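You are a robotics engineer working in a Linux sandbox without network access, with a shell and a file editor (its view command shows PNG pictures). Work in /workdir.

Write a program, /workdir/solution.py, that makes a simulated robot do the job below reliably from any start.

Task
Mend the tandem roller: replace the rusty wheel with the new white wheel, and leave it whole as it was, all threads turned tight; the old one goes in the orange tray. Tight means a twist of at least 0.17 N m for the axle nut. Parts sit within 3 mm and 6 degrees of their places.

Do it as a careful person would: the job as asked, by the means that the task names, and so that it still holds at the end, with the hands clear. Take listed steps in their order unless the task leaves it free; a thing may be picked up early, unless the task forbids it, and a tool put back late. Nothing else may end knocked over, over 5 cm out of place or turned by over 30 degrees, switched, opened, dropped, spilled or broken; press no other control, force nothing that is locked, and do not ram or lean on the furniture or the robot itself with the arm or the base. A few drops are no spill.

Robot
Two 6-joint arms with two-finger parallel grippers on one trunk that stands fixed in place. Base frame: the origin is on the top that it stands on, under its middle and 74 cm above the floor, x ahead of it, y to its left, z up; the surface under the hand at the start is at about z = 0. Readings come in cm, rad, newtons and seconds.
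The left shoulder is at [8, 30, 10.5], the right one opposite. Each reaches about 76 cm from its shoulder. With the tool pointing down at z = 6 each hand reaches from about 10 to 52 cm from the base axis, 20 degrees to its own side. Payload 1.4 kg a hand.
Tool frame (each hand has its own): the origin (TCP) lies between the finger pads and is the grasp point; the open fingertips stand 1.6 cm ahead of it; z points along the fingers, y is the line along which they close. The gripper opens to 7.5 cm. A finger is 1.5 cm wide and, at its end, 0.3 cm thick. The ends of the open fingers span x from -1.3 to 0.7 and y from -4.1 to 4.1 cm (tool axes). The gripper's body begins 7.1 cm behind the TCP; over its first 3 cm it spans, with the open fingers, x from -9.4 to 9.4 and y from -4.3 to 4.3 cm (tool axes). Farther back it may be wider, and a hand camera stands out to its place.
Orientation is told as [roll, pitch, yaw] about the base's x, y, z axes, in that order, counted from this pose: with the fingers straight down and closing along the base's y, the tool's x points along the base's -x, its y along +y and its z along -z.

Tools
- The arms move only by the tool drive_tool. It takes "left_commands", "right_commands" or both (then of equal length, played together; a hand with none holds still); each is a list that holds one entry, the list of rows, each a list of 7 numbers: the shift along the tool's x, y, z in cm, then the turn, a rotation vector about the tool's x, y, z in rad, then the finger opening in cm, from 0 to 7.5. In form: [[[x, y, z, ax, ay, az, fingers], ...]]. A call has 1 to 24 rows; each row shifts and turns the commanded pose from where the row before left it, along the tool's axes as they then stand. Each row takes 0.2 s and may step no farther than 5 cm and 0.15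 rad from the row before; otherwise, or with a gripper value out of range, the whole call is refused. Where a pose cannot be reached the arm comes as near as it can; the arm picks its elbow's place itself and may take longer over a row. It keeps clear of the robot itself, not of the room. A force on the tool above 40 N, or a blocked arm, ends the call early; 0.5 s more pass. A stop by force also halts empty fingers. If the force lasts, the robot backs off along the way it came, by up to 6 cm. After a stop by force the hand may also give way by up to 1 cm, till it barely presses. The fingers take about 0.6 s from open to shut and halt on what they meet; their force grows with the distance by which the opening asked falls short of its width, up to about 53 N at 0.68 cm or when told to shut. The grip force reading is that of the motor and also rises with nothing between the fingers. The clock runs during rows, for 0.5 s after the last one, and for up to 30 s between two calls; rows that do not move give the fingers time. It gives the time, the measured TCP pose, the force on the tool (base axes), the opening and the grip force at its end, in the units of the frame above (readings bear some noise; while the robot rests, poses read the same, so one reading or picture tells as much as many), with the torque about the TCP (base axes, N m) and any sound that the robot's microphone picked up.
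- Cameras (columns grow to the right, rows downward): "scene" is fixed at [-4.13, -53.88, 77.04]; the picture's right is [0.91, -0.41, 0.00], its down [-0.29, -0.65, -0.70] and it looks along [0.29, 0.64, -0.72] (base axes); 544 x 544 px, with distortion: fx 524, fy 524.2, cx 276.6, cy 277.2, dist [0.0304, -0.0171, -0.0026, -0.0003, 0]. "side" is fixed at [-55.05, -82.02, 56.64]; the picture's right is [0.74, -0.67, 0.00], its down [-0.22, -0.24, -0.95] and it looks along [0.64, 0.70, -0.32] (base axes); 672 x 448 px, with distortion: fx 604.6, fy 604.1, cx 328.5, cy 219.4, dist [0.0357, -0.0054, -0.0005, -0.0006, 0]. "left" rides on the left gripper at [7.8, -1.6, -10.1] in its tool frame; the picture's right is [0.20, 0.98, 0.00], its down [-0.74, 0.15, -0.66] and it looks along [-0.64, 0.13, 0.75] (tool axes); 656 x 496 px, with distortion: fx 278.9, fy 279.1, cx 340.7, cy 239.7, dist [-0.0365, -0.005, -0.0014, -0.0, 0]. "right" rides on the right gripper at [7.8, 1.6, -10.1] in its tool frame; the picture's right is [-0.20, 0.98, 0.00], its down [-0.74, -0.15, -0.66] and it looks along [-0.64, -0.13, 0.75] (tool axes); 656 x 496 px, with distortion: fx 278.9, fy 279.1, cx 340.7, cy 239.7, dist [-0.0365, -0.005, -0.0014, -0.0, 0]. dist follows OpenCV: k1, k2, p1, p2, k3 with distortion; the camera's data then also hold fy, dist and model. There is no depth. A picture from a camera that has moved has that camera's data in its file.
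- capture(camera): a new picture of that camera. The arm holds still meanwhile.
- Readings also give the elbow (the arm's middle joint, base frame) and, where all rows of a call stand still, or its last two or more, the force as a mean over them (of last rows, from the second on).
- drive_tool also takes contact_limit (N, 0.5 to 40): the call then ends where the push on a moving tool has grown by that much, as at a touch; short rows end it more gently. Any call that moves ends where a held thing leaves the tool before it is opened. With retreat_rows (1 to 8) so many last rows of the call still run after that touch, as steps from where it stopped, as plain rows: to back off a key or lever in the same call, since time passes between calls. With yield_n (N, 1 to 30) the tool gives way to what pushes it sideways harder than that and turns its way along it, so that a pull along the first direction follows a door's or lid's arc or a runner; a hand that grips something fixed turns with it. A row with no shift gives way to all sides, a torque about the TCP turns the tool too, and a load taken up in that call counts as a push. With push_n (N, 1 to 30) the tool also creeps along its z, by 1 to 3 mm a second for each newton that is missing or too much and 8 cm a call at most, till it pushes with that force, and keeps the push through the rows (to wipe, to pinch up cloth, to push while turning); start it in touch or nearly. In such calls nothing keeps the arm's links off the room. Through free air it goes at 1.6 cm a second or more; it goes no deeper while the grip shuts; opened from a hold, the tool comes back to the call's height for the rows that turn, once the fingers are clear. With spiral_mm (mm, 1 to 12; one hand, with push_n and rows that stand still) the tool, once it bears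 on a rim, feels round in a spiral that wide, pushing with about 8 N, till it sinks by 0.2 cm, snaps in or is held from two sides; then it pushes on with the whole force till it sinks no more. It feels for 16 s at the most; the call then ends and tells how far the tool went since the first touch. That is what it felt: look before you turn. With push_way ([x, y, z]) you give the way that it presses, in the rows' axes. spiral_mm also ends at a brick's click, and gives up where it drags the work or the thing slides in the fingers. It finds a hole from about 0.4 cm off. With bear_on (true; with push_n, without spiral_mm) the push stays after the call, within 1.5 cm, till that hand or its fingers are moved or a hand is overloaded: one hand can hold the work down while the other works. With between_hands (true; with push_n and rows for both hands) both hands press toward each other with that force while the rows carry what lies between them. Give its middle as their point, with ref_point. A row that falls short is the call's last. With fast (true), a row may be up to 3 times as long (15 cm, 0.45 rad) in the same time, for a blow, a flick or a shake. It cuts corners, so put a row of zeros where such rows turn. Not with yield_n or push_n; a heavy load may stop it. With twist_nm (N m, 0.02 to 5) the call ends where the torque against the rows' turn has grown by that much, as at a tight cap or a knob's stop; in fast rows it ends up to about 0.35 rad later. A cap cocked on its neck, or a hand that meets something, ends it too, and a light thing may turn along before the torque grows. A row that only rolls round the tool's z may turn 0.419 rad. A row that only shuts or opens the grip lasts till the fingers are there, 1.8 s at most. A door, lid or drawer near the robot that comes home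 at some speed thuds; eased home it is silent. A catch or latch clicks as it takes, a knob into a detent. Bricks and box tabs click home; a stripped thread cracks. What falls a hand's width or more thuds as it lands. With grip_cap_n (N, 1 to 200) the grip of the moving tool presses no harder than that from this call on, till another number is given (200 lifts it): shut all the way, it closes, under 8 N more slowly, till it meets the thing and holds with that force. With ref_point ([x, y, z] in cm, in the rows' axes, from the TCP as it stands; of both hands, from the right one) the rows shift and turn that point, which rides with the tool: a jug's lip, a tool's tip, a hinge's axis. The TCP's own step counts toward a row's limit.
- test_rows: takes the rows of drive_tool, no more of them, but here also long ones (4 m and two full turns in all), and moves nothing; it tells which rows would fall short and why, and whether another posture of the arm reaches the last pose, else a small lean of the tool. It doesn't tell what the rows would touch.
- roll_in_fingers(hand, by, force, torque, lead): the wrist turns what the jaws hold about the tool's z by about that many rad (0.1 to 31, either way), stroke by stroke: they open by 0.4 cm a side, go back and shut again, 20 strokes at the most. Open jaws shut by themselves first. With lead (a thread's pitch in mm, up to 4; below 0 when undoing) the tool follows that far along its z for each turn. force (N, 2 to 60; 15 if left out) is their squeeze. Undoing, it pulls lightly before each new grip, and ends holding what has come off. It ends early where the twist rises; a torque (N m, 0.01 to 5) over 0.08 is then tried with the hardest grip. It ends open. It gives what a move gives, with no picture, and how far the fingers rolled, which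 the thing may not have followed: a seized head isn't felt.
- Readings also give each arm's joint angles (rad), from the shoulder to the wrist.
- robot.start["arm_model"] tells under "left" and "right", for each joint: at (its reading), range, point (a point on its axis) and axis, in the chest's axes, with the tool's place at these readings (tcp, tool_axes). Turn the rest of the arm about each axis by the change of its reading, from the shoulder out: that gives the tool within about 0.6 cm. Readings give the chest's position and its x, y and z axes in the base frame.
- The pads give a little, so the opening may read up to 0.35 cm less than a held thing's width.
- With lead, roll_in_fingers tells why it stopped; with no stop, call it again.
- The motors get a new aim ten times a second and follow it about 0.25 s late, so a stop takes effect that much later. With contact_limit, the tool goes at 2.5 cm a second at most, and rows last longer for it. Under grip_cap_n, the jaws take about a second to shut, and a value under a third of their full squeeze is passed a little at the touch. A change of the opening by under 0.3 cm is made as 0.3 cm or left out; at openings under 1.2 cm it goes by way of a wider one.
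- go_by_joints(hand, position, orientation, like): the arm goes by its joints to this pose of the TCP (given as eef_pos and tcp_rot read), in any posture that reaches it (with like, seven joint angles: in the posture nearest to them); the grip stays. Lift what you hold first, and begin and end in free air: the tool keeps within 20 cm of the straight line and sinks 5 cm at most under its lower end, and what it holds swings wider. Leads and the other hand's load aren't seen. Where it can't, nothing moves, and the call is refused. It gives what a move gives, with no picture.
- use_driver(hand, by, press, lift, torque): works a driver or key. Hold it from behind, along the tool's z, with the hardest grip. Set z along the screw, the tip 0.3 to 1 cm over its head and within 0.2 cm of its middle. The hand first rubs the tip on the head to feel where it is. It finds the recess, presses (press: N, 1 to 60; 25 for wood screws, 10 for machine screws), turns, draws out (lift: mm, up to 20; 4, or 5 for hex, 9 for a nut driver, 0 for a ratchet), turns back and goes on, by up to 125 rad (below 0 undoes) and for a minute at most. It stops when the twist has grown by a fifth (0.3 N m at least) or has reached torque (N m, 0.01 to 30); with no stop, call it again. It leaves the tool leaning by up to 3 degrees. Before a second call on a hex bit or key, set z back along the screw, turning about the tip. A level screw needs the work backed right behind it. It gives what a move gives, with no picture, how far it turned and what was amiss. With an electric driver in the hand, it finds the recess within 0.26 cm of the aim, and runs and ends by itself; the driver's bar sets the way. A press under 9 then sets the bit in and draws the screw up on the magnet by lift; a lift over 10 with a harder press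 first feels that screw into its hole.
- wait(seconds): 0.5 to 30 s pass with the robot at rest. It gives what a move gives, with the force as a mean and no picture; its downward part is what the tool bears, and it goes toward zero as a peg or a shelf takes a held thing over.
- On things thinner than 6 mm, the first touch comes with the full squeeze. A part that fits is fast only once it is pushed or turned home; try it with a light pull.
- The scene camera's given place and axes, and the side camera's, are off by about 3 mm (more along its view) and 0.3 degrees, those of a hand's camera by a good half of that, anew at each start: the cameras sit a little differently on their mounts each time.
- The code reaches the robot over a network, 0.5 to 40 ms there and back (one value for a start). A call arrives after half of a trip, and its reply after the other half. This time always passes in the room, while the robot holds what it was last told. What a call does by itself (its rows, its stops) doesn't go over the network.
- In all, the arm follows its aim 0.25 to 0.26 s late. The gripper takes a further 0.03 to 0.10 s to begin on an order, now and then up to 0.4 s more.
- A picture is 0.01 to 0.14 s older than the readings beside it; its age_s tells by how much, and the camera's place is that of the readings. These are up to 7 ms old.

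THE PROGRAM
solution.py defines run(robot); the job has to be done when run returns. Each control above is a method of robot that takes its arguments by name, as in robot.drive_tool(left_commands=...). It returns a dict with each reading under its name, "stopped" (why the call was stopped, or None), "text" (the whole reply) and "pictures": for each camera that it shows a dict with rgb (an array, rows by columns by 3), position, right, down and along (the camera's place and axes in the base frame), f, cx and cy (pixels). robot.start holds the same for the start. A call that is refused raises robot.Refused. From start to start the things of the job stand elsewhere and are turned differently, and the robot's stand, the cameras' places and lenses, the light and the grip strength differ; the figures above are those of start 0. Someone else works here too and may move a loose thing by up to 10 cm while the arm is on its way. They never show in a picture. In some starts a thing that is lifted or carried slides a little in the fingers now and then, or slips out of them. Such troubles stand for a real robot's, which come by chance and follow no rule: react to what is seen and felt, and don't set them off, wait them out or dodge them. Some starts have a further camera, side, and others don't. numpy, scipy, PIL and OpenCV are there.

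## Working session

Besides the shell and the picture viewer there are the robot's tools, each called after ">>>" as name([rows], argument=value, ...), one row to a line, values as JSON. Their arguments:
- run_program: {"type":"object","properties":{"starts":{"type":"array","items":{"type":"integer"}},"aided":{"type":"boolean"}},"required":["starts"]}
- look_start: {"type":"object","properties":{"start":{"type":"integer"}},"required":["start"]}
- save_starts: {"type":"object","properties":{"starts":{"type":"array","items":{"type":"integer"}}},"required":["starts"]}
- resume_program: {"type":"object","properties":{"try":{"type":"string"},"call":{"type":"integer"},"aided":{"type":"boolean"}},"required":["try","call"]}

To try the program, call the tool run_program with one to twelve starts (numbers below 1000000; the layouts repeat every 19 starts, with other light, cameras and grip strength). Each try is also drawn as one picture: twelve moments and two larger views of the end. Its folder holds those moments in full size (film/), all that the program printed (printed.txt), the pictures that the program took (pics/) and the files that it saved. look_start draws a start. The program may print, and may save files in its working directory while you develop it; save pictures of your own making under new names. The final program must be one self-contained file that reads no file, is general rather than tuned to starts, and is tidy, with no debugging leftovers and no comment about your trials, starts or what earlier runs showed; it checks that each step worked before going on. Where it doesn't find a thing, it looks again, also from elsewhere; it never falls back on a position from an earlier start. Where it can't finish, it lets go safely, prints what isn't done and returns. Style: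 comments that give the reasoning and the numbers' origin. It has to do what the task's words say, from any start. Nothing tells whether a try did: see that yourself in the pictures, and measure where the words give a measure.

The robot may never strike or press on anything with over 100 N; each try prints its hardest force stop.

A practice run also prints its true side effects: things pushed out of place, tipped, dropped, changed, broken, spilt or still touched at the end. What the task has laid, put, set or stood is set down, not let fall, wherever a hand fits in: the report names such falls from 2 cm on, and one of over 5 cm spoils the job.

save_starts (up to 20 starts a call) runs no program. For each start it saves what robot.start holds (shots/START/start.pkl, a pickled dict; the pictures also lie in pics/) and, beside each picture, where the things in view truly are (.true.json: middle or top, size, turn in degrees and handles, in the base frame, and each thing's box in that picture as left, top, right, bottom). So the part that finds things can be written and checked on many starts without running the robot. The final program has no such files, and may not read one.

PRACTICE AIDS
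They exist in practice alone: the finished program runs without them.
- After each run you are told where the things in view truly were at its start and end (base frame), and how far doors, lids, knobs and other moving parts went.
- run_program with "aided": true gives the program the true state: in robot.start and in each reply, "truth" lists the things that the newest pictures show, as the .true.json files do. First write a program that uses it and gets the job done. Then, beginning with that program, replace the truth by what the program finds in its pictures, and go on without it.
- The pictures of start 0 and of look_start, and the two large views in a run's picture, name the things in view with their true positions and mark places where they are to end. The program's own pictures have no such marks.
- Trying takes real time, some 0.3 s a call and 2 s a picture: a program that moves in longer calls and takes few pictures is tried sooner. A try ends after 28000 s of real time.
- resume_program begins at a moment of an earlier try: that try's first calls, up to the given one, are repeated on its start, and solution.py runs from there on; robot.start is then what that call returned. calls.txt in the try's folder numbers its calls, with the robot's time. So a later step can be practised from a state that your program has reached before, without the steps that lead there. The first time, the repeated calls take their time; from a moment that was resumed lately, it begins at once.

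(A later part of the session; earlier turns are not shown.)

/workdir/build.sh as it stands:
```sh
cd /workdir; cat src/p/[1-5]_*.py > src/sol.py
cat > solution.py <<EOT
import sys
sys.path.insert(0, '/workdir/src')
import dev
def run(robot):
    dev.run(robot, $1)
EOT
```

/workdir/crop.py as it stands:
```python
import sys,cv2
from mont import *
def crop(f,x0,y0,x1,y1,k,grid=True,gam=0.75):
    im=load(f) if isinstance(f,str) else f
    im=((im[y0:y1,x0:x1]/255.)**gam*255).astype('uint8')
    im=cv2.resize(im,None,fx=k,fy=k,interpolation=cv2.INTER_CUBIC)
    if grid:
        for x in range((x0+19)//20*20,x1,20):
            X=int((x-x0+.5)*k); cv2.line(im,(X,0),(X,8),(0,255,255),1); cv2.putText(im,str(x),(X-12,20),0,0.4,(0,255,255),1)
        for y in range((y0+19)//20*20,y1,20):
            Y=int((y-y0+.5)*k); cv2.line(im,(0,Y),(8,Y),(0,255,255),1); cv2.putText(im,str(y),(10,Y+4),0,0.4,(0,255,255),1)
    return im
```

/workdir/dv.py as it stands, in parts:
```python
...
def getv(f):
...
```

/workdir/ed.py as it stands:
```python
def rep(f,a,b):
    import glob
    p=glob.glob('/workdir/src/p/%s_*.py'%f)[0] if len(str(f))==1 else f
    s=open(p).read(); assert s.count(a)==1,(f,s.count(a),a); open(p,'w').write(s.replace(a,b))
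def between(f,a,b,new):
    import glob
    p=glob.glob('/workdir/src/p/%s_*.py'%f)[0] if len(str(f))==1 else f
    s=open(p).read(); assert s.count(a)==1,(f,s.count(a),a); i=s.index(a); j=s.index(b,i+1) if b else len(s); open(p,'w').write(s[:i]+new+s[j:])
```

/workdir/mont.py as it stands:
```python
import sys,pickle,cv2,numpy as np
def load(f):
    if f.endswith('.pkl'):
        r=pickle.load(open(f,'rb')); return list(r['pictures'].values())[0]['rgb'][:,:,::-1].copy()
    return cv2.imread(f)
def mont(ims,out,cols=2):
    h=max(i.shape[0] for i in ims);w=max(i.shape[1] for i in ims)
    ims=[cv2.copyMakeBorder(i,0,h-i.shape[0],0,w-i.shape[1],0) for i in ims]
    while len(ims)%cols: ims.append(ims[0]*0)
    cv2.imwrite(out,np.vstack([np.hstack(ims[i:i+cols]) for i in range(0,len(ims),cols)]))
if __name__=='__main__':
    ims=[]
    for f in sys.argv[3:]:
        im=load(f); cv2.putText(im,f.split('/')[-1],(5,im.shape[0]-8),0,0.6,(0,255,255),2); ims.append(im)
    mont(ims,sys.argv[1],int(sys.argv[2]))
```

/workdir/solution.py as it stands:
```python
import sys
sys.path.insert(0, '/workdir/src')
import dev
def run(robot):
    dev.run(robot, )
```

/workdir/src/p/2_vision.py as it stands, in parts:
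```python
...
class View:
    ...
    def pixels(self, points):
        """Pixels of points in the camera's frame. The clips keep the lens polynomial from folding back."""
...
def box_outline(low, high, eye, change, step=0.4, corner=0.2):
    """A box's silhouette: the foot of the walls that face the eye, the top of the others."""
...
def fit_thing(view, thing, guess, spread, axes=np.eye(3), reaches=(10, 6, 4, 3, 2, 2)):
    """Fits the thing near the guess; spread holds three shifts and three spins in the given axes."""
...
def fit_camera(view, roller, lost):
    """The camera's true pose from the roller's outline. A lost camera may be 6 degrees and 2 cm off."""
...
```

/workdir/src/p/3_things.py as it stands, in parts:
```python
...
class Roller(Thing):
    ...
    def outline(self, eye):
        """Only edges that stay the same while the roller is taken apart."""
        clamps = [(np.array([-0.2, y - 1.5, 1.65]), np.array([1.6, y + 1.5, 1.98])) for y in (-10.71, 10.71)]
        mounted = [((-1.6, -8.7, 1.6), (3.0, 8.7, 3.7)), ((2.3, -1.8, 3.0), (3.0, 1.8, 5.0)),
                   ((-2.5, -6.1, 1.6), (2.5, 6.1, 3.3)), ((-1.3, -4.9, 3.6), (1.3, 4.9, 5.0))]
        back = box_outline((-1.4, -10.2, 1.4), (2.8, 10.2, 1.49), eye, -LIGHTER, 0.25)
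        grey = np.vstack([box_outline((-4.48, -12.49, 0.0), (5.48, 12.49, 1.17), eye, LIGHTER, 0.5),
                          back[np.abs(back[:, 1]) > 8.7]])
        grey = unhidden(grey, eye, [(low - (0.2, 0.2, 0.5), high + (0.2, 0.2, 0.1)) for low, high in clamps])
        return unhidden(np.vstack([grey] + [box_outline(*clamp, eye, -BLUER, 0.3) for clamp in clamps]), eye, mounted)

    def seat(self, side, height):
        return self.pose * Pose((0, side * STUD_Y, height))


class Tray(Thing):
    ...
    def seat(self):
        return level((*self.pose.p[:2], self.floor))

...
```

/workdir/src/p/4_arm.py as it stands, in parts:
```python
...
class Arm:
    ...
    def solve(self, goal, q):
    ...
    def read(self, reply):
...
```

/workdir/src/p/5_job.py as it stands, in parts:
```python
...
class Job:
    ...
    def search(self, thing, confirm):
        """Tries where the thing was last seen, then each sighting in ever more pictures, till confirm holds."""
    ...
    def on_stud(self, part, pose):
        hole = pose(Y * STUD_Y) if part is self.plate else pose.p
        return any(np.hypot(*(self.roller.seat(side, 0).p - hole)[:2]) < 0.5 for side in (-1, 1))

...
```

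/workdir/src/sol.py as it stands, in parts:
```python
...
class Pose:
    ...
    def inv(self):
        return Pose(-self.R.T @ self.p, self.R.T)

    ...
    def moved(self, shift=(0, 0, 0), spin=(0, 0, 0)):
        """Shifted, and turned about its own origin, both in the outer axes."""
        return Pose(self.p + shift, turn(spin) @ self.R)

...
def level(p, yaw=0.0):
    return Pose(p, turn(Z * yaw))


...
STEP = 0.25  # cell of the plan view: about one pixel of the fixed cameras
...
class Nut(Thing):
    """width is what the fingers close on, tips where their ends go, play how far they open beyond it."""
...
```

View /workdir/tmp/a.png

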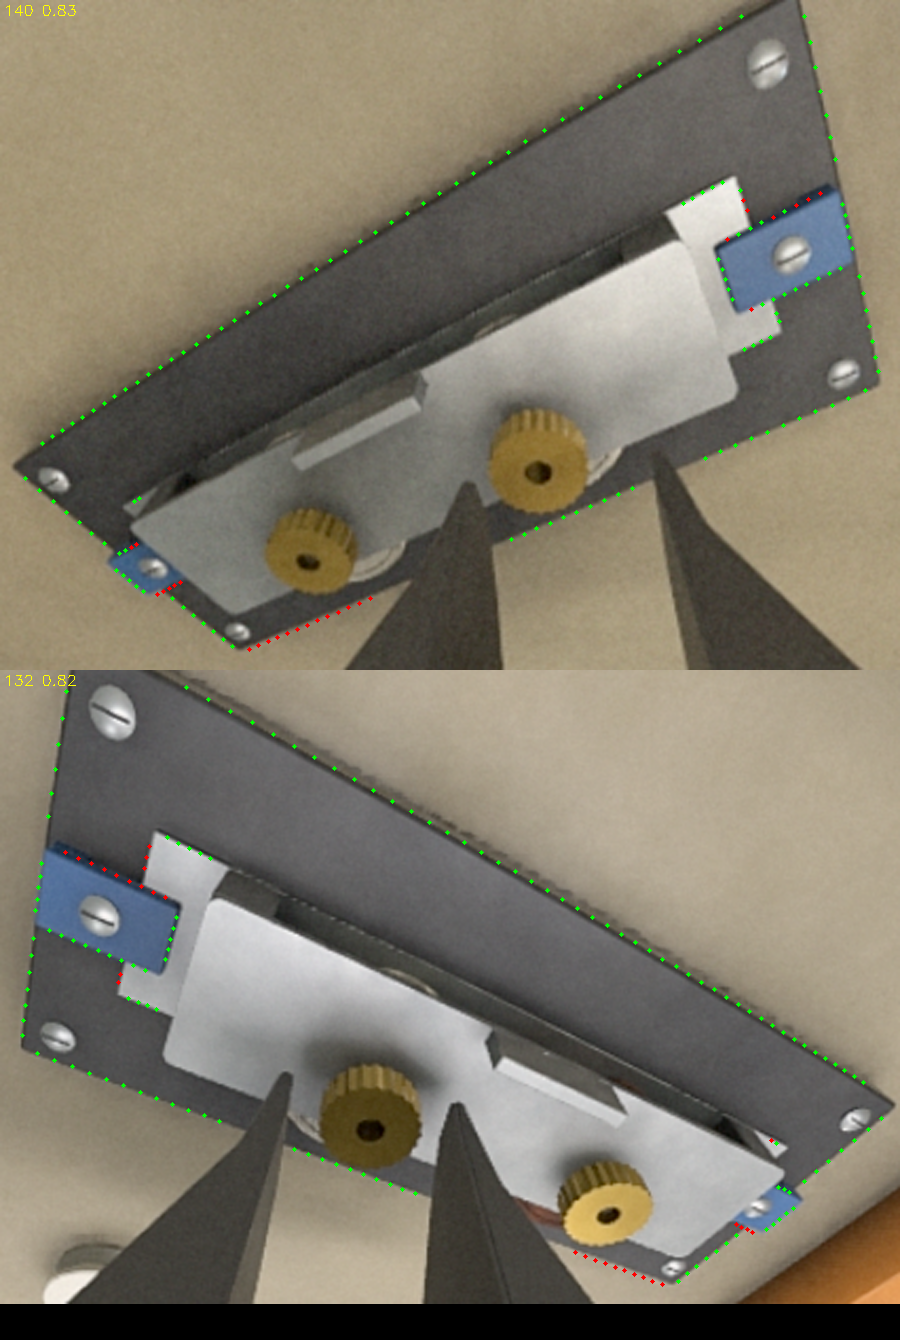

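```bash
cd /workdir && cat > tmp/ba.py <<'E'
import sys,re; sys.path.insert(0,'/workdir')
from dv import *
import collections
items=[]
for d in sorted(glob.glob('runs/01[45]_start*')):
    step=0; k=0
    for l in open(d+'/log.txt'):
        m=re.search(r'=== STEP (\d)',l)
        if m: step=int(m.group(1))
        m=re.match(r'\[(\d+) \d+s\] look (\w+) (\d+) ',l)
        if m and int(m.group(3))>60 and step in (1,2,8,9):
            k+=1
            if step in (1,2) or k%2: items.append((d+'/v%04d_%s.pkl'%(int(m.group(1)),m.group(2)),step))
print(len(items))
def cls(r):
    x,y,z=r[:3]; o=r[6:9]; ax='x' if abs(o[0])>.5 else 'y'
    box='base' if z<1.3 else 'back' if z<1.55 else 'clamp'
    side=('+' if o[0]>0 else '-') if ax=='x' else ('out' if o[1]*y>0 else 'in')
    return f'{box} {ax}{side} z{z:.2f}'
data=[]; nut=Nut()
for f,step in items:
    v=getv(f); j=v.job
    if v.arm.part: continue
    fit=fit_camera(v,j.roller,False); v.pose=fit.pose
    goal,miss,found,rows,normal=fit.dbg
    names=[cls(r) for r in rows]; P=j.roller.pose(rows[:,:3]); O=rows[:,6:9]@j.roller.pose.R.T
    ok=found&(abs(miss)<2); parts=[(P[ok],O[ok],goal[ok],normal[ok],[n for n,o in zip(names,ok) if o])]
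    nz=[]
    for n,side in zip(j.nuts,(-1,1)):
        if n.pose is not None and j.on_stud(n,n.pose):
            nf=fit_thing(v,n,n.pose,(.2,.2,.3,.001,.001,.001))
            if nf.share>.8 and nf.pose.p[2]<4.05:
                g,m,fo,r,no=nf.dbg; ok=fo&(abs(m)<1)
                tight=(step==1 and side==-1) or n.pose.p[2]==3.6 and step==9 and side==1
                pose=level(j.roller.seat(side,3.6 if tight else nf.pose.p[2]).p,nf.pose.yaw)
                parts.append((pose(r[ok,:3]),r[ok,6:9],g[ok],no[ok],['nut' if tight else f'nut{side}']*ok.sum())); nz.append(j.roller.pose.inv(nf.pose.p)-(0,side*3.6,3.6 if tight else nf.pose.p[2]))
    if len(parts)<2: continue
    P,O,goal,normal=[np.vstack([p[i] for p in parts]) for i in range(4)]; names=sum([p[4] for p in parts],[])
    def res(P,pose): return ((v.pixels(pose.inv(P))-goal)*normal).sum(1)
    r0=res(P,v.pose); Jc=np.stack([(res(P,v.pose.moved(1e-4*d[:3],1e-4*d[3:]))-r0)/1e-4 for d in np.eye(6)],1)
    so,sz=(res(P+1e-3*O,v.pose)-r0)/1e-3,(res(P+1e-3*Z,v.pose)-r0)/1e-3
    data.append((f,r0,Jc,so,sz,names,nz,j.roller.pose.inv(v.pose.p)))
pickle.dump(data,open('tmp/ba.pkl','wb'))
E
python3 tmp/ba.py; cat > tmp/ba2.py <<'E'
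import pickle,numpy as np
np.set_printoptions(linewidth=200,suppress=True,precision=3)
data=pickle.load(open('tmp/ba.pkl','rb'))
nz=np.array([[*n,*d[7]] for d in data for n in d[6]]); 
for sx in (-1,1):
  for sy in (-1,1):
    m=(nz[:,3]*sx>0)&(nz[:,4]*sy>0); print(sx,sy,m.sum(),nz[m,:3].mean(0),nz[m,:3].std(0))
keys=sorted({n for d in data for n in d[5] if not n.startswith('nut')}); K=len(keys)
x=np.zeros(2*K); W=[np.ones(len(d[1])) for d in data]
for it in range(5):
    H=np.eye(2*K)/.03**2; b=np.zeros(2*K); store=[]
    for d,w in zip(data,W):
        f,r0,Jc,so,sz,names=d[:6]; G=np.zeros((len(r0),2*K)); L=[Jc]
        for i,n in enumerate(names):
            if n in keys: k=keys.index(n); G[i,2*k]=so[i]; G[i,2*k+1]=sz[i]
        for n in ('nut1','nut-1'):
            if n in names: L.append((sz*(np.array(names)==n))[:,None])
        L=np.hstack(L)*w[:,None]; Q=np.eye(len(r0))-L@np.linalg.pinv(L); A=Q@(G*w[:,None]); r=Q@(r0*w)
        H+=A.T@A; b-=A.T@r; store.append((A,r))
    x=np.linalg.solve(H,b); R=[(r+A@x)/w for (A,r),w in zip(store,W)]; W=[1/(1+(r/.6)**2) for r in R]
    if it in(0,4): print('med',np.median(np.abs(np.concatenate([r/w for (A,r),w in zip(store,[np.ones(1)]*999)]))),np.median(np.abs(np.concatenate(R))))
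allr=np.concatenate(R); alln=np.array([n for d in data for n in d[5]])
for k,n in enumerate(keys): print(f'{n:22}',x[2*k:2*k+2],(alln==n).sum(),np.sqrt(np.mean(allr[alln==n]**2)).round(2))
E
python3 tmp/ba2.py
```

```text
202
-1 -1 35 [-0.007  0.024 -0.   ] [0.014 0.03  0.   ]
-1 1 43 [-0.    -0.039 -0.011] [0.019 0.035 0.021]
1 -1 8 [0.034 0.126 0.   ] [0.016 0.062 0.   ]
1 1 69 [ 0.021 -0.077  0.011] [0.032 0.055 0.018]
med 0.1876894304897921 0.12976096216660626
med 0.16638307811877687 0.1192250793842848
back x+ z1.40          [-0.032 -0.006] 286 0.19
back x+ z1.49          [-0.004  0.011] 166 0.11
back x- z1.40          [-0.027  0.009] 253 0.36
back x- z1.49          [-0.012 -0.008] 196 0.11
back yout z1.40        [-0.013  0.002] 12 0.18
back yout z1.49        [-0.013  0.024] 421 0.16
base x+ z0.00          [-0.045  0.096] 2002 0.19
base x+ z1.17          [-0.007 -0.017] 1616 0.12
base x- z0.00          [-0.021 -0.   ] 1690 0.23
base x- z1.17          [ 0.007 -0.057] 2116 0.2
base yout z1.17        [-0.011 -0.019] 2077 0.18
clamp x+ z1.65         [-0.067  0.031] 388 0.75
clamp x+ z1.98         [-0.005 -0.016] 604 0.21
clamp x- z1.65         [-0.002 -0.   ] 431 0.62
clamp x- z1.98         [-0.017 -0.019] 593 0.23
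clamp yin z1.65        [-0.034  0.021] 370 0.27
clamp yin z1.98        [-0.028 -0.007] 10 0.23
clamp yout z1.98       [-0.007 -0.013] 882 0.15
```

```bash
cd /workdir && python3 - <<'E'
s=open('tmp/ba2.py').read()
s=s.replace("x=np.zeros(2*K); W","""P={'base x+':[(n,0) for n in keys if n.startswith('base x+')],'base x-':[(n,0) for n in keys if n.startswith('base x-')],'base y':[(n,0) for n in keys if n.startswith('base y')],
'base top':[(n,1) for n in keys if n.startswith('base') and 'z0.00' not in n],'base foot':[(n,1) for n in keys if n.startswith('base') and 'z0.00' in n]}
for b,lo in (('back','z1.40'),('clamp','z1.65')):
    for s_ in ('x+','x-','yout','yin'): P[b+' '+s_]=[(n,0) for n in keys if n.startswith(b+' '+s_)]
    P[b+' top']=[(n,1) for n in keys if n.startswith(b) and lo not in n]; P[b+' foot']=[(n,1) for n in keys if n.startswith(b) and lo in n]
T=np.zeros((2*K,len(P)))
for i,v in enumerate(P.values()):
    for n,k in v: T[2*keys.index(n)+k,i]=1
x=np.zeros(2*K); W""").replace("x=np.linalg.solve(H,b)","H-=np.eye(2*K)/.03**2; y=np.linalg.solve(T.T@H@T+np.eye(len(P))/.05**2,T.T@b); x=T@y").replace("for k,n in enumerate(keys): print","print(dict(zip(P,y.round(3).tolist())))\nfor k,n in []: print")
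open('tmp/ba3.py','w').write(s)
E
python3 tmp/ba3.py
```

```text
-1 -1 35 [-0.007  0.024 -0.   ] [0.014 0.03  0.   ]
-1 1 43 [-0.    -0.039 -0.011] [0.019 0.035 0.021]
1 -1 8 [0.034 0.126 0.   ] [0.016 0.062 0.   ]
1 1 69 [ 0.021 -0.077  0.011] [0.032 0.055 0.018]
med 0.1876894304897921 0.1460029499169263
med 0.16208979240386803 0.13255167544299107
{'base x+': -0.055, 'base x-': 0.022, 'base y': 0.001, 'base top': -0.042, 'base foot': 0.092, 'back x+': -0.041, 'back x-': -0.006, 'back yout': -0.008, 'back yin': 0.0, 'back top': 0.009, 'back foot': -0.006, 'clamp x+': -0.033, 'clamp x-': 0.008, 'clamp yout': 0.003, 'clamp yin': -0.035, 'clamp top': -0.036, 'clamp foot': 0.061}
```

```bash
cd /workdir && python3 - <<'E'
from ed import *
rep(3,"[(np.array([-0.2, y - 1.5, 1.65]), np.array([1.6, y + 1.5, 1.98])) for y in (-10.71, 10.71)]","[(np.array([-0.2, y - 1.49, 1.7]), np.array([1.58, y + 1.49, 1.95])) for y in (-10.72, 10.72)]")
rep(3,"box_outline((-1.4, -10.2, 1.4), (2.8, 10.2, 1.49), eye","box_outline((-1.39, -10.19, 1.4), (2.77, 10.19, 1.5), eye")
rep(3,"box_outline((-4.48, -12.49, 0.0), (5.48, 12.49, 1.17), eye","box_outline((-4.5, -12.49, 0.1), (5.43, 12.49, 1.13), eye")
E
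sh build.sh ""; python3 tmp/ba.py; python3 tmp/ba3.py;  python3 tmp/ba2.py | tail -18
```

```text
202
-1 -1 36 [ 0.006  0.017 -0.   ] [0.018 0.028 0.   ]
-1 1 49 [ 0.002 -0.05  -0.02 ] [0.036 0.033 0.041]
1 -1 9 [-0.009  0.073  0.   ] [0.013 0.037 0.   ]
1 1 73 [-0.021 -0.03  -0.012] [0.026 0.039 0.02 ]
med 0.14912400863291086 0.146549456457375
med 0.12791123238380292 0.1349021120753752
{'base x+': -0.007, 'base x-': 0.001, 'base y': -0.005, 'base top': 0.007, 'base foot': 0.0, 'back x+': -0.014, 'back x-': 0.001, 'back yout': -0.001, 'back yin': 0.0, 'back top': 0.005, 'back foot': -0.011, 'clamp x+': -0.026, 'clamp x-': 0.0, 'clamp yout': -0.007, 'clamp yin': -0.013, 'clamp top': 0.012, 'clamp foot': 0.0}
back x+ z1.40          [-0.004 -0.013] 269 0.16
back x+ z1.50          [0.009 0.014] 171 0.11
back x- z1.40          [-0.013  0.007] 252 0.38
back x- z1.50          [-0.002 -0.014] 198 0.12
back yout z1.40        [ 0.004 -0.001] 12 0.14
back yout z1.50        [-0.002  0.017] 430 0.15
base x+ z0.10          [0.011 0.092] 2033 0.18
base x+ z1.13          [0.033 0.017] 1749 0.13
base x- z0.10          [-0.021 -0.026] 1733 0.22
base x- z1.13          [ 0.007 -0.039] 2297 0.19
base yout z1.13        [-0.006  0.011] 2152 0.17
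clamp x+ z1.70         [-0.042  0.023] 504 0.68
clamp x+ z1.95         [0.011 0.008] 636 0.23
clamp x- z1.70         [ 0.009 -0.014] 497 0.82
clamp x- z1.95         [-0.005 -0.012] 604 0.22
clamp yin z1.70        [-0.012  0.022] 375 0.25
clamp yin z1.95        [-0.017 -0.002] 15 0.15
clamp yout z1.95       [-0.003  0.009] 922 0.14
```

```bash
cd /workdir && cat > solution.py <<'E'
def run(robot):
    print(robot.start['left_joint angles'], robot.start['text'][-300:])
    for fast in (True, False):
        r = robot.drive_tool(left_commands=[[[0,0,0,0,0,0,3.8],[0,0,0,0,0,0.1,3.8]]], fast=fast)
        print(r['left_joint angles'], r['stopped'], [l for l in r['text'].split('\n') if not l.startswith(('left_','right_','chest'))])
E
```

```text
(no output)
```

>>> resume_program(try="015_start2", call=21)

```text
start 2: the program ran to its end; ended at 67 s after 2 calls; force stops 0; side effects: none; picture: runs/016_start2/film.png
truly, at the start (base frame, cm): white wheel middle [27.8, 4.6, 2.4], turned -90.0 degrees; white wheel middle [12.4, 9.2, 0.8], turned 175.0 degrees; side plate middle [28.5, 1.0, 4.1], turned -90.0 degrees; axle nut middle [27.8, 4.6, 4.2], turned -90.0 degrees; axle nut middle [27.8, -2.6, 4.2], turned -90.0 degrees; rusty wheel middle [27.8, -2.6, 2.4], turned -90.0 degrees; orange tray top [27.8, -22.5, 0.4], turned -90.0 degrees; orange tray middle [27.8, -22.5, 1.5], turned -90.0 degrees; leaflet middle [50.8, 13.8, 13.3], turned -90.0 degrees; plate gasket middle [30.8, -43.5, 2.0], turned 0.0 degrees; parts board middle [28.8, -46.5, 0.9], turned -90.0 degrees; backplate middle [30.8, -50.7, 2.1], turned 0.0 degrees; plate nut middle [17.0, -40.7, 1.5], turned -90.0 degrees; plate nut middle [17.0, -46.3, 1.5], turned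 -90.0 degrees; door offcut middle [32.8, -69.0, 3.2], turned -90.0 degrees; leaflet middle [53.9, -69.0, 13.3], turned -90.0 degrees
truly, at the end (base frame, cm): white wheel middle [27.8, 4.6, 2.4], turned -90.0 degrees; white wheel middle [12.4, 9.2, 0.8], turned 175.0 degrees; side plate middle [28.5, 1.0, 4.1], turned -90.0 degrees; axle nut middle [27.8, 4.6, 4.6], turned -124.0 degrees; axle nut middle [27.8, -2.6, 4.2], turned -90.0 degrees; rusty wheel middle [27.8, -2.6, 2.4], turned -90.0 degrees; orange tray top [27.8, -22.5, 0.4], turned -90.0 degrees; orange tray middle [27.8, -22.5, 1.5], turned -90.0 degrees; plate gasket middle [30.8, -43.5, 2.0], turned 0.0 degrees; parts board middle [28.8, -46.5, 0.9], turned -90.0 degrees; leaflet middle [50.8, 13.8, 13.3], turned -90.0 degrees; backplate middle [30.8, -50.7, 2.1], turned 0.0 degrees; plate nut middle [17.0, -40.7, 1.5], turned -90.0 degrees; plate nut middle [17.0, -46.3, 1.5], turned -90.0 degrees; door offcut middle [32.8, -69.0, 3.2], turned -90.0 degrees; leaflet middle [53.9, -69.0, 13.3], turned -90.0 degrees
[0.735, 0.215, 0.0, 1.85, 1.087, 1.573, 1.899] : 7.51
right_grasp_force: 0.0
right_joint angles: [0.009, 0.452, 0.0, 1.285, 1.426, 1.56, 0.014]
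right_elbow: [19.51, -29.89, 34.19]
left joints allow a turn about the tool's z of: [4.189, 0.0]
chest position: [-0.0, -0.0, 10.51]
chest axes: [[1.0, 0.0, -0.0001], [0.0, 1.0, 0.0], [0.0001, 0.0, 1.0]]
[0.737, 0.216, 0.0, 1.85, 1.087, 1.574, 1.899] None ['time_s: 66.4', "left hand out of reach, approached as far as the arm can: row 1 (row 1: the arm can't take that pose from this posture; short by 0.0 cm and 0.052 rad)", "left joints allow a turn about the tool's z of: [4.189, 0.0]"]
[0.737, 0.22, 0.0, 1.751, 1.148, 1.574, 1.829] None ['time_s: 67.3', "left joints allow a turn about the tool's z of: [4.014, -0.175]"]
```

```bash
cd /workdir && grep -E "roll" runs/015_start2/log.txt | head -12 | cut -c1-130; cat > solution.py <<'E'
def run(robot):
    def show(r): print(r['left_eef_pos'], r['left_tcp_rot'], r['left_joint angles'], r['left_wrist_force'], r['left_gripper_width'], [l[:170] for l in r['text'].split('\n') if not l.startswith(('left_','right_','chest','time'))])
    show(robot.start)
    print(robot.test_rows(left_commands=[[[0,0,0,0,0,0,1.4],[0,0,0,0,0,0.1,1.4]]])['text'][:400])
    for row in ([0,0,0,0,0,0,3.8],[0,0,0,0,0,0,3.8],[0,0,0,0,0,0.02,3.8],[0,0,0,0,0,0.1,3.8],[0,0,0,0,0,0.1,3.8]):
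        show(robot.drive_tool(left_commands=[[row]]))
E
```

```text
[0 0s] === STEP 0 find the roller real 0s
[9 18s]    roll 235 [-0.14  3.51  5.65] yaw 68 tilt 0.1 w 2.21 g 43.4 F [3.3, -2.2, -0.3] T -0.09 true [0.  3.6 3.7] tilt 0 yaw 14
[10 23s]    roll -234 [-0.02  3.61  5.74] yaw -165 tilt 0.2 w 3.82 g 0.0 F [1.4, -4.0, 0.9] T 0.06 true [0.  3.6 3.7] tilt 0 yaw 1
[11 28s]    roll 235 [-0.13  3.56  5.68] yaw 68 tilt 0.1 w 2.23 g 43.0 F [2.3, -2.7, -0.4] T -0.09 true [0.  3.6 3.7] tilt 0 yaw 2
[12 32s]    roll -234 [0.06 3.51 5.85] yaw -165 tilt 0.2 w 3.83 g 0.1 F [0.3, -4.1, 0.9] T 0.04 true [0.  3.6 3.7] tilt 0 yaw 20.0
[14 37s]    roll 235 [-0.16  3.46  5.75] yaw 68 tilt 0.3 w 2.27 g 43.2 F [3.3, -2.9, -0.3] T -0.1 true [0.  3.6 3.8] tilt 0 yaw -1
[15 42s]    roll -234 [-0.    3.53  5.85] yaw -165 tilt 0.1 w 3.76 g 0.1 F [1.3, -4.1, 0.7] T 0.03 true [0.  3.6 3.8] tilt 0 yaw -
[16 46s]    roll 235 [-0.14  3.57  5.76] yaw 68 tilt 0.2 w 2.29 g 48.7 F [2.0, -3.0, 0.2] T -0.06 true [0.  3.6 3.9] tilt 0 yaw 13
[17 51s]    roll -234 [-0.01  3.5   5.82] yaw -165 tilt 0.3 w 3.78 g 0.1 F [2.1, -4.6, 1.3] T 0.03 true [0.  3.6 3.9] tilt 0 yaw 1
[18 55s]    roll 235 [-0.14  3.57  5.71] yaw 68 tilt 0.2 w 2.27 g 47.5 F [1.7, -3.1, 0.7] T -0.09 true [0.  3.6 3.9] tilt 0 yaw 3.
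[19 60s]    roll -234 [0.11 3.53 5.93] yaw -166 tilt 0.2 w 3.76 g 0.0 F [1.1, -3.9, 0.4] T 0.08 true [0.  3.6 3.9] tilt 0 yaw 4.0
[21 65s]    roll 235 [-0.13  3.52  5.84] yaw 68 tilt 0.9 w 2.23 g 45.5 F [-0.2, -0.8, -8.7] T -0.12 true [0.  3.6 4. ] tilt 0 yaw 
```

>>> resume_program(try="015_start2", call=21)

```text
start 2: the program ran to its end; ended at 69 s after 6 calls; force stops 0; side effects: none; picture: runs/017_start2/film.png
truly, at the start (base frame, cm): white wheel middle [27.8, 4.6, 2.4], turned -90.0 degrees; white wheel middle [12.4, 9.2, 0.8], turned 175.0 degrees; side plate middle [28.5, 1.0, 4.1], turned -90.0 degrees; axle nut middle [27.8, 4.6, 4.2], turned -90.0 degrees; axle nut middle [27.8, -2.6, 4.2], turned -90.0 degrees; rusty wheel middle [27.8, -2.6, 2.4], turned -90.0 degrees; orange tray top [27.8, -22.5, 0.4], turned -90.0 degrees; orange tray middle [27.8, -22.5, 1.5], turned -90.0 degrees; leaflet middle [50.8, 13.8, 13.3], turned -90.0 degrees; plate gasket middle [30.8, -43.5, 2.0], turned 0.0 degrees; parts board middle [28.8, -46.5, 0.9], turned -90.0 degrees; backplate middle [30.8, -50.7, 2.1], turned 0.0 degrees; plate nut middle [17.0, -40.7, 1.5], turned -90.0 degrees; plate nut middle [17.0, -46.3, 1.5], turned -90.0 degrees; door offcut middle [32.8, -69.0, 3.2], turned -90.0 degrees; leaflet middle [53.9, -69.0, 13.3], turned -90.0 degrees
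truly, at the end (base frame, cm): white wheel middle [27.8, 4.6, 2.4], turned -90.0 degrees; white wheel middle [12.4, 9.2, 0.8], turned 175.0 degrees; side plate middle [28.5, 1.0, 4.1], turned -90.0 degrees; axle nut middle [27.8, 4.6, 4.6], turned -124.0 degrees; axle nut middle [27.8, -2.6, 4.2], turned -90.0 degrees; rusty wheel middle [27.8, -2.6, 2.4], turned -90.0 degrees; orange tray top [27.8, -22.5, 0.4], turned -90.0 degrees; orange tray middle [27.8, -22.5, 1.5], turned -90.0 degrees; plate gasket middle [30.8, -43.5, 2.0], turned 0.0 degrees; parts board middle [28.8, -46.5, 0.9], turned -90.0 degrees; leaflet middle [50.8, 13.8, 13.3], turned -90.0 degrees; backplate middle [30.8, -50.7, 2.1], turned 0.0 degrees; plate nut middle [17.0, -40.7, 1.5], turned -90.0 degrees; plate nut middle [17.0, -46.3, 1.5], turned -90.0 degrees; thumb turn middle [17.0, -52.1, 1.9], turned -90.0 degrees; door offcut middle [32.8, -69.0, 3.2], turned -90.0 degrees
[27.87, 4.65, 5.96] [0.009, -0.005, 1.164] [0.735, 0.215, 0.0, 1.85, 1.087, 1.573, 1.899] [0.7, -1.2, -8.9] 2.23 ["left joints allow a turn about the tool's z of: [4.189, 0.0]"]
every row is in reach
[27.88, 4.66, 5.88] [0.009, -0.007, 1.163] [0.737, 0.216, 0.0, 1.85, 1.087, 1.574, 1.899] [-0.5, -0.5, -0.8] 3.83 ["left hand out of reach, approached as far as the arm can: row 1 (row 1: the arm can't take that pose from this posture; short by 0.0 cm and 0.052 rad)", "left joints allow a turn about the tool's z of: [4.189, 0.0]"]
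[27.88, 4.66, 5.89] [0.009, -0.007, 1.163] [0.737, 0.216, 0.0, 1.85, 1.087, 1.574, 1.899] [-0.7, 0.5, 0.1] 3.83 ["left joints allow a turn about the tool's z of: [4.189, 0.0]"]
[28.63, 3.91, 8.03] [-0.016, 0.002, 1.159] [0.738, 0.216, 0.0, 1.763, 1.147, 1.574, 1.897] [-1.5, 2.0, 0.2] 3.83 ["left joints allow a turn about the tool's z of: [4.014, 0.0]"]
[28.23, 4.19, 7.97] [0.001, -0.005, 1.07] [0.737, 0.229, 0.0, 1.751, 1.166, 1.574, 1.805] [-3.9, 3.1, -1.6] 3.83 ["left joints allow a turn about the tool's z of: [4.014, -0.175]"]
[28.19, 4.14, 7.96] [0.005, -0.005, 0.965] [0.735, 0.248, 0.0, 1.726, 1.173, 1.574, 1.702] [-3.8, 3.7, -1.9] 3.83 ["left joints allow a turn about the tool's z of: [3.84, -0.349]"]
```

```bash
cd /workdir && cat > solution.py <<'E'
def run(robot):
    def show(r): print(r['left_eef_pos'], r['left_tcp_rot'], r['left_joint angles'], r['left_wrist_force'], r['left_gripper_width'], r['time_s'], [l[:170] for l in r['text'].split('\n') if not l.startswith(('left','right','chest','time')) or 'reach' in l]); return r
    show(robot.drive_tool(left_commands=[[[0,0,0,0,0,0,1.4]]]))
    r=show(robot.drive_tool(left_commands=[[[0,0,0,0,0,0,3.8]]]))
    try: show(robot.go_by_joints(hand='left',position=r['left_eef_pos'],orientation=r['left_tcp_rot'],like=r['left_joint angles']))
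    except robot.Refused as e: print(e)
    for row in ([0,0,0,0,0,0.02,3.8],[0,0,0,0,0,0.1,3.8]):
        show(robot.drive_tool(left_commands=[[row]]))
E
```

```text
(no output)
```

>>> resume_program(try="015_start2", call=21)

```text
start 2: the program ran to its end; ended at 69 s after 5 calls; force stops 0; side effects: none; picture: runs/018_start2/film.png
truly, at the start (base frame, cm): white wheel middle [27.8, 4.6, 2.4], turned -90.0 degrees; white wheel middle [12.4, 9.2, 0.8], turned 175.0 degrees; side plate middle [28.5, 1.0, 4.1], turned -90.0 degrees; axle nut middle [27.8, 4.6, 4.2], turned -90.0 degrees; axle nut middle [27.8, -2.6, 4.2], turned -90.0 degrees; rusty wheel middle [27.8, -2.6, 2.4], turned -90.0 degrees; orange tray top [27.8, -22.5, 0.4], turned -90.0 degrees; orange tray middle [27.8, -22.5, 1.5], turned -90.0 degrees; leaflet middle [50.8, 13.8, 13.3], turned -90.0 degrees; plate gasket middle [30.8, -43.5, 2.0], turned 0.0 degrees; parts board middle [28.8, -46.5, 0.9], turned -90.0 degrees; backplate middle [30.8, -50.7, 2.1], turned 0.0 degrees; plate nut middle [17.0, -40.7, 1.5], turned -90.0 degrees; plate nut middle [17.0, -46.3, 1.5], turned -90.0 degrees; door offcut middle [32.8, -69.0, 3.2], turned -90.0 degrees; leaflet middle [53.9, -69.0, 13.3], turned -90.0 degrees
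truly, at the end (base frame, cm): white wheel middle [27.8, 4.6, 2.4], turned -90.0 degrees; white wheel middle [12.4, 9.2, 0.8], turned 175.0 degrees; side plate middle [28.5, 1.0, 4.1], turned -90.0 degrees; axle nut middle [27.8, 4.6, 4.6], turned -124.0 degrees; axle nut middle [27.8, -2.6, 4.2], turned -90.0 degrees; rusty wheel middle [27.8, -2.6, 2.4], turned -90.0 degrees; orange tray top [27.8, -22.5, 0.4], turned -90.0 degrees; orange tray middle [27.8, -22.5, 1.5], turned -90.0 degrees; plate gasket middle [30.8, -43.5, 2.0], turned 0.0 degrees; parts board middle [28.8, -46.5, 0.9], turned -90.0 degrees; leaflet middle [50.8, 13.8, 13.3], turned -90.0 degrees; backplate middle [30.8, -50.7, 2.1], turned 0.0 degrees; plate nut middle [17.0, -40.7, 1.5], turned -90.0 degrees; plate nut middle [17.0, -46.3, 1.5], turned -90.0 degrees; thumb turn middle [17.0, -52.1, 1.9], turned -90.0 degrees; door offcut middle [32.8, -69.0, 3.2], turned -90.0 degrees
[27.87, 4.65, 5.96] [0.009, -0.005, 1.166] [0.735, 0.213, 0.0, 1.85, 1.089, 1.573, 1.901] [0.4, -0.8, -9.3] 2.23 65.7 []
[27.88, 4.65, 5.89] [0.009, -0.007, 1.164] [0.737, 0.216, 0.0, 1.85, 1.087, 1.574, 1.901] [-0.4, -0.2, -0.6] 3.83 67.1 ["left hand out of reach, approached as far as the arm can: row 1 (row 1: the arm can't take that pose from this posture; short by 0.0 cm and 0.052 rad)"]
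[27.89, 4.65, 5.89] [0.009, -0.007, 1.164] [0.737, 0.216, 0.0, 1.85, 1.087, 1.574, 1.901] [0.0, 0.0, 0.1] 3.83 67.8 []
[27.87, 4.67, 5.89] [0.008, -0.007, 1.158] [0.735, 0.216, 0.0, 1.85, 1.087, 1.574, 1.895] [-1.1, -0.2, -0.7] 3.83 68.6 []
[27.7, 4.77, 5.97] [0.005, -0.005, 1.068] [0.733, 0.218, 0.0, 1.843, 1.087, 1.574, 1.803] [-3.1, 3.6, -1.1] 3.83 69.3 []
```

```bash
cd /workdir && python3 - <<'E'
import json,glob
for s in range(19):
    T={}
    for f in glob.glob(f'shots/{s}/pics/*.true.json')+glob.glob(f'shots/{s}/*.true.json'):
        d=json.load(open(f)); d=d if isinstance(d,list) else d.get('things',d)
        for t in d:
            if 'centre' in t: T[(t['name'],tuple(t['centre']))]=t
    pl=[t for (n,c),t in T.items() if n=='side plate'][0]['centre']; x0,y0=pl[0]-.7,pl[1]
    sp=[c for (n,c) in T if n=='white wheel' and c[2]<1.5]
    lf=[t for (n,c),t in T.items() if 'leaflet' in n and c[1]>-50]
    print(s,(round(x0,1),y0),'spare',[(round(c[0]-x0,1),round(c[1]-y0,1)) for c in sp],'leaflet',[(round(t['centre'][0]-x0,1),round(t['centre'][1]-y0,1),t.get('size'),t['yaw']) for t in lf])
E
```

```text
0 (32.8, 1.0) spare [(-14.8, 22.2)] leaflet [(26.9, 0.9, [42.0, 19.3, 26.5], -90.0)]
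1 (37.8, 6.0) spare [(-11.1, 3.3)] leaflet [(23.7, -7.4, [42.0, 19.3, 26.5], -91.0)]
2 (27.8, 1.0) spare [(-15.4, 8.2)] leaflet [(23.0, 12.8, [42.0, 19.3, 26.5], -90.0)]
3 (32.8, 1.0) spare [(-19.7, 1.0)] leaflet [(21.5, 6.4, [42.0, 19.3, 26.5], -85.0)]
4 (32.8, 11.0) spare [(10.0, 4.4)] leaflet [(26.5, 8.6, [42.0, 19.3, 26.5], -91.0)]
5 (27.8, 1.0) spare [(8.1, 9.5)] leaflet [(25.4, 1.9, [42.0, 19.3, 26.5], -89.0)]
6 (32.8, 1.0) spare [(-11.7, 5.3)] leaflet [(21.1, 10.8, [42.0, 19.3, 26.5], -77.0)]
7 (37.8, 1.0) spare [(-11.2, -5.2)] leaflet [(22.7, -8.4, [42.0, 19.3, 26.5], -94.0)]
8 (32.8, 1.0) spare [(-10.8, 15.6)] leaflet [(24.6, 5.4, [42.0, 19.3, 26.5], -97.0)]
9 (32.8, 1.0) spare [(-9.6, 20.3)] leaflet [(20.2, -8.9, [42.0, 19.3, 26.5], -91.0)]
10 (37.8, 6.0) spare [(-12.3, 5.7)] leaflet [(18.3, 11.3, [42.0, 19.3, 26.5], -91.0)]
11 (32.8, 11.0) spare [(-11.3, -2.3)] leaflet [(23.1, 3.2, [42.0, 19.3, 26.5], -84.0)]
12 (32.8, 11.0) spare [(-15.0, -2.1)] leaflet [(19.6, 9.5, [42.0, 19.3, 26.5], -75.0)]
13 (27.8, 1.0) spare [(-7.9, 22.0)] leaflet [(23.5, -1.5, [42.0, 19.3, 26.5], -92.0)]
14 (27.8, 6.0) spare [(-5.8, 24.0)] leaflet [(19.8, -2.7, [42.0, 19.3, 26.5], -90.0)]
15 (32.8, 1.0) spare [(-7.3, -8.5)] leaflet [(22.0, 8.5, [42.0, 19.3, 26.5], -89.0)]
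16 (27.8, 1.0) spare [(-16.8, 6.1)] leaflet [(23.2, -1.0, [42.0, 19.3, 26.5], -91.0)]
17 (37.8, 6.0) spare [(-16.3, 12.6)] leaflet [(24.3, 4.3, [42.0, 19.3, 26.5], -94.0)]
18 (27.8, 6.0) spare [(-11.4, 7.4)] leaflet [(21.2, 10.2, [42.0, 19.3, 26.5], -75.0)]
```

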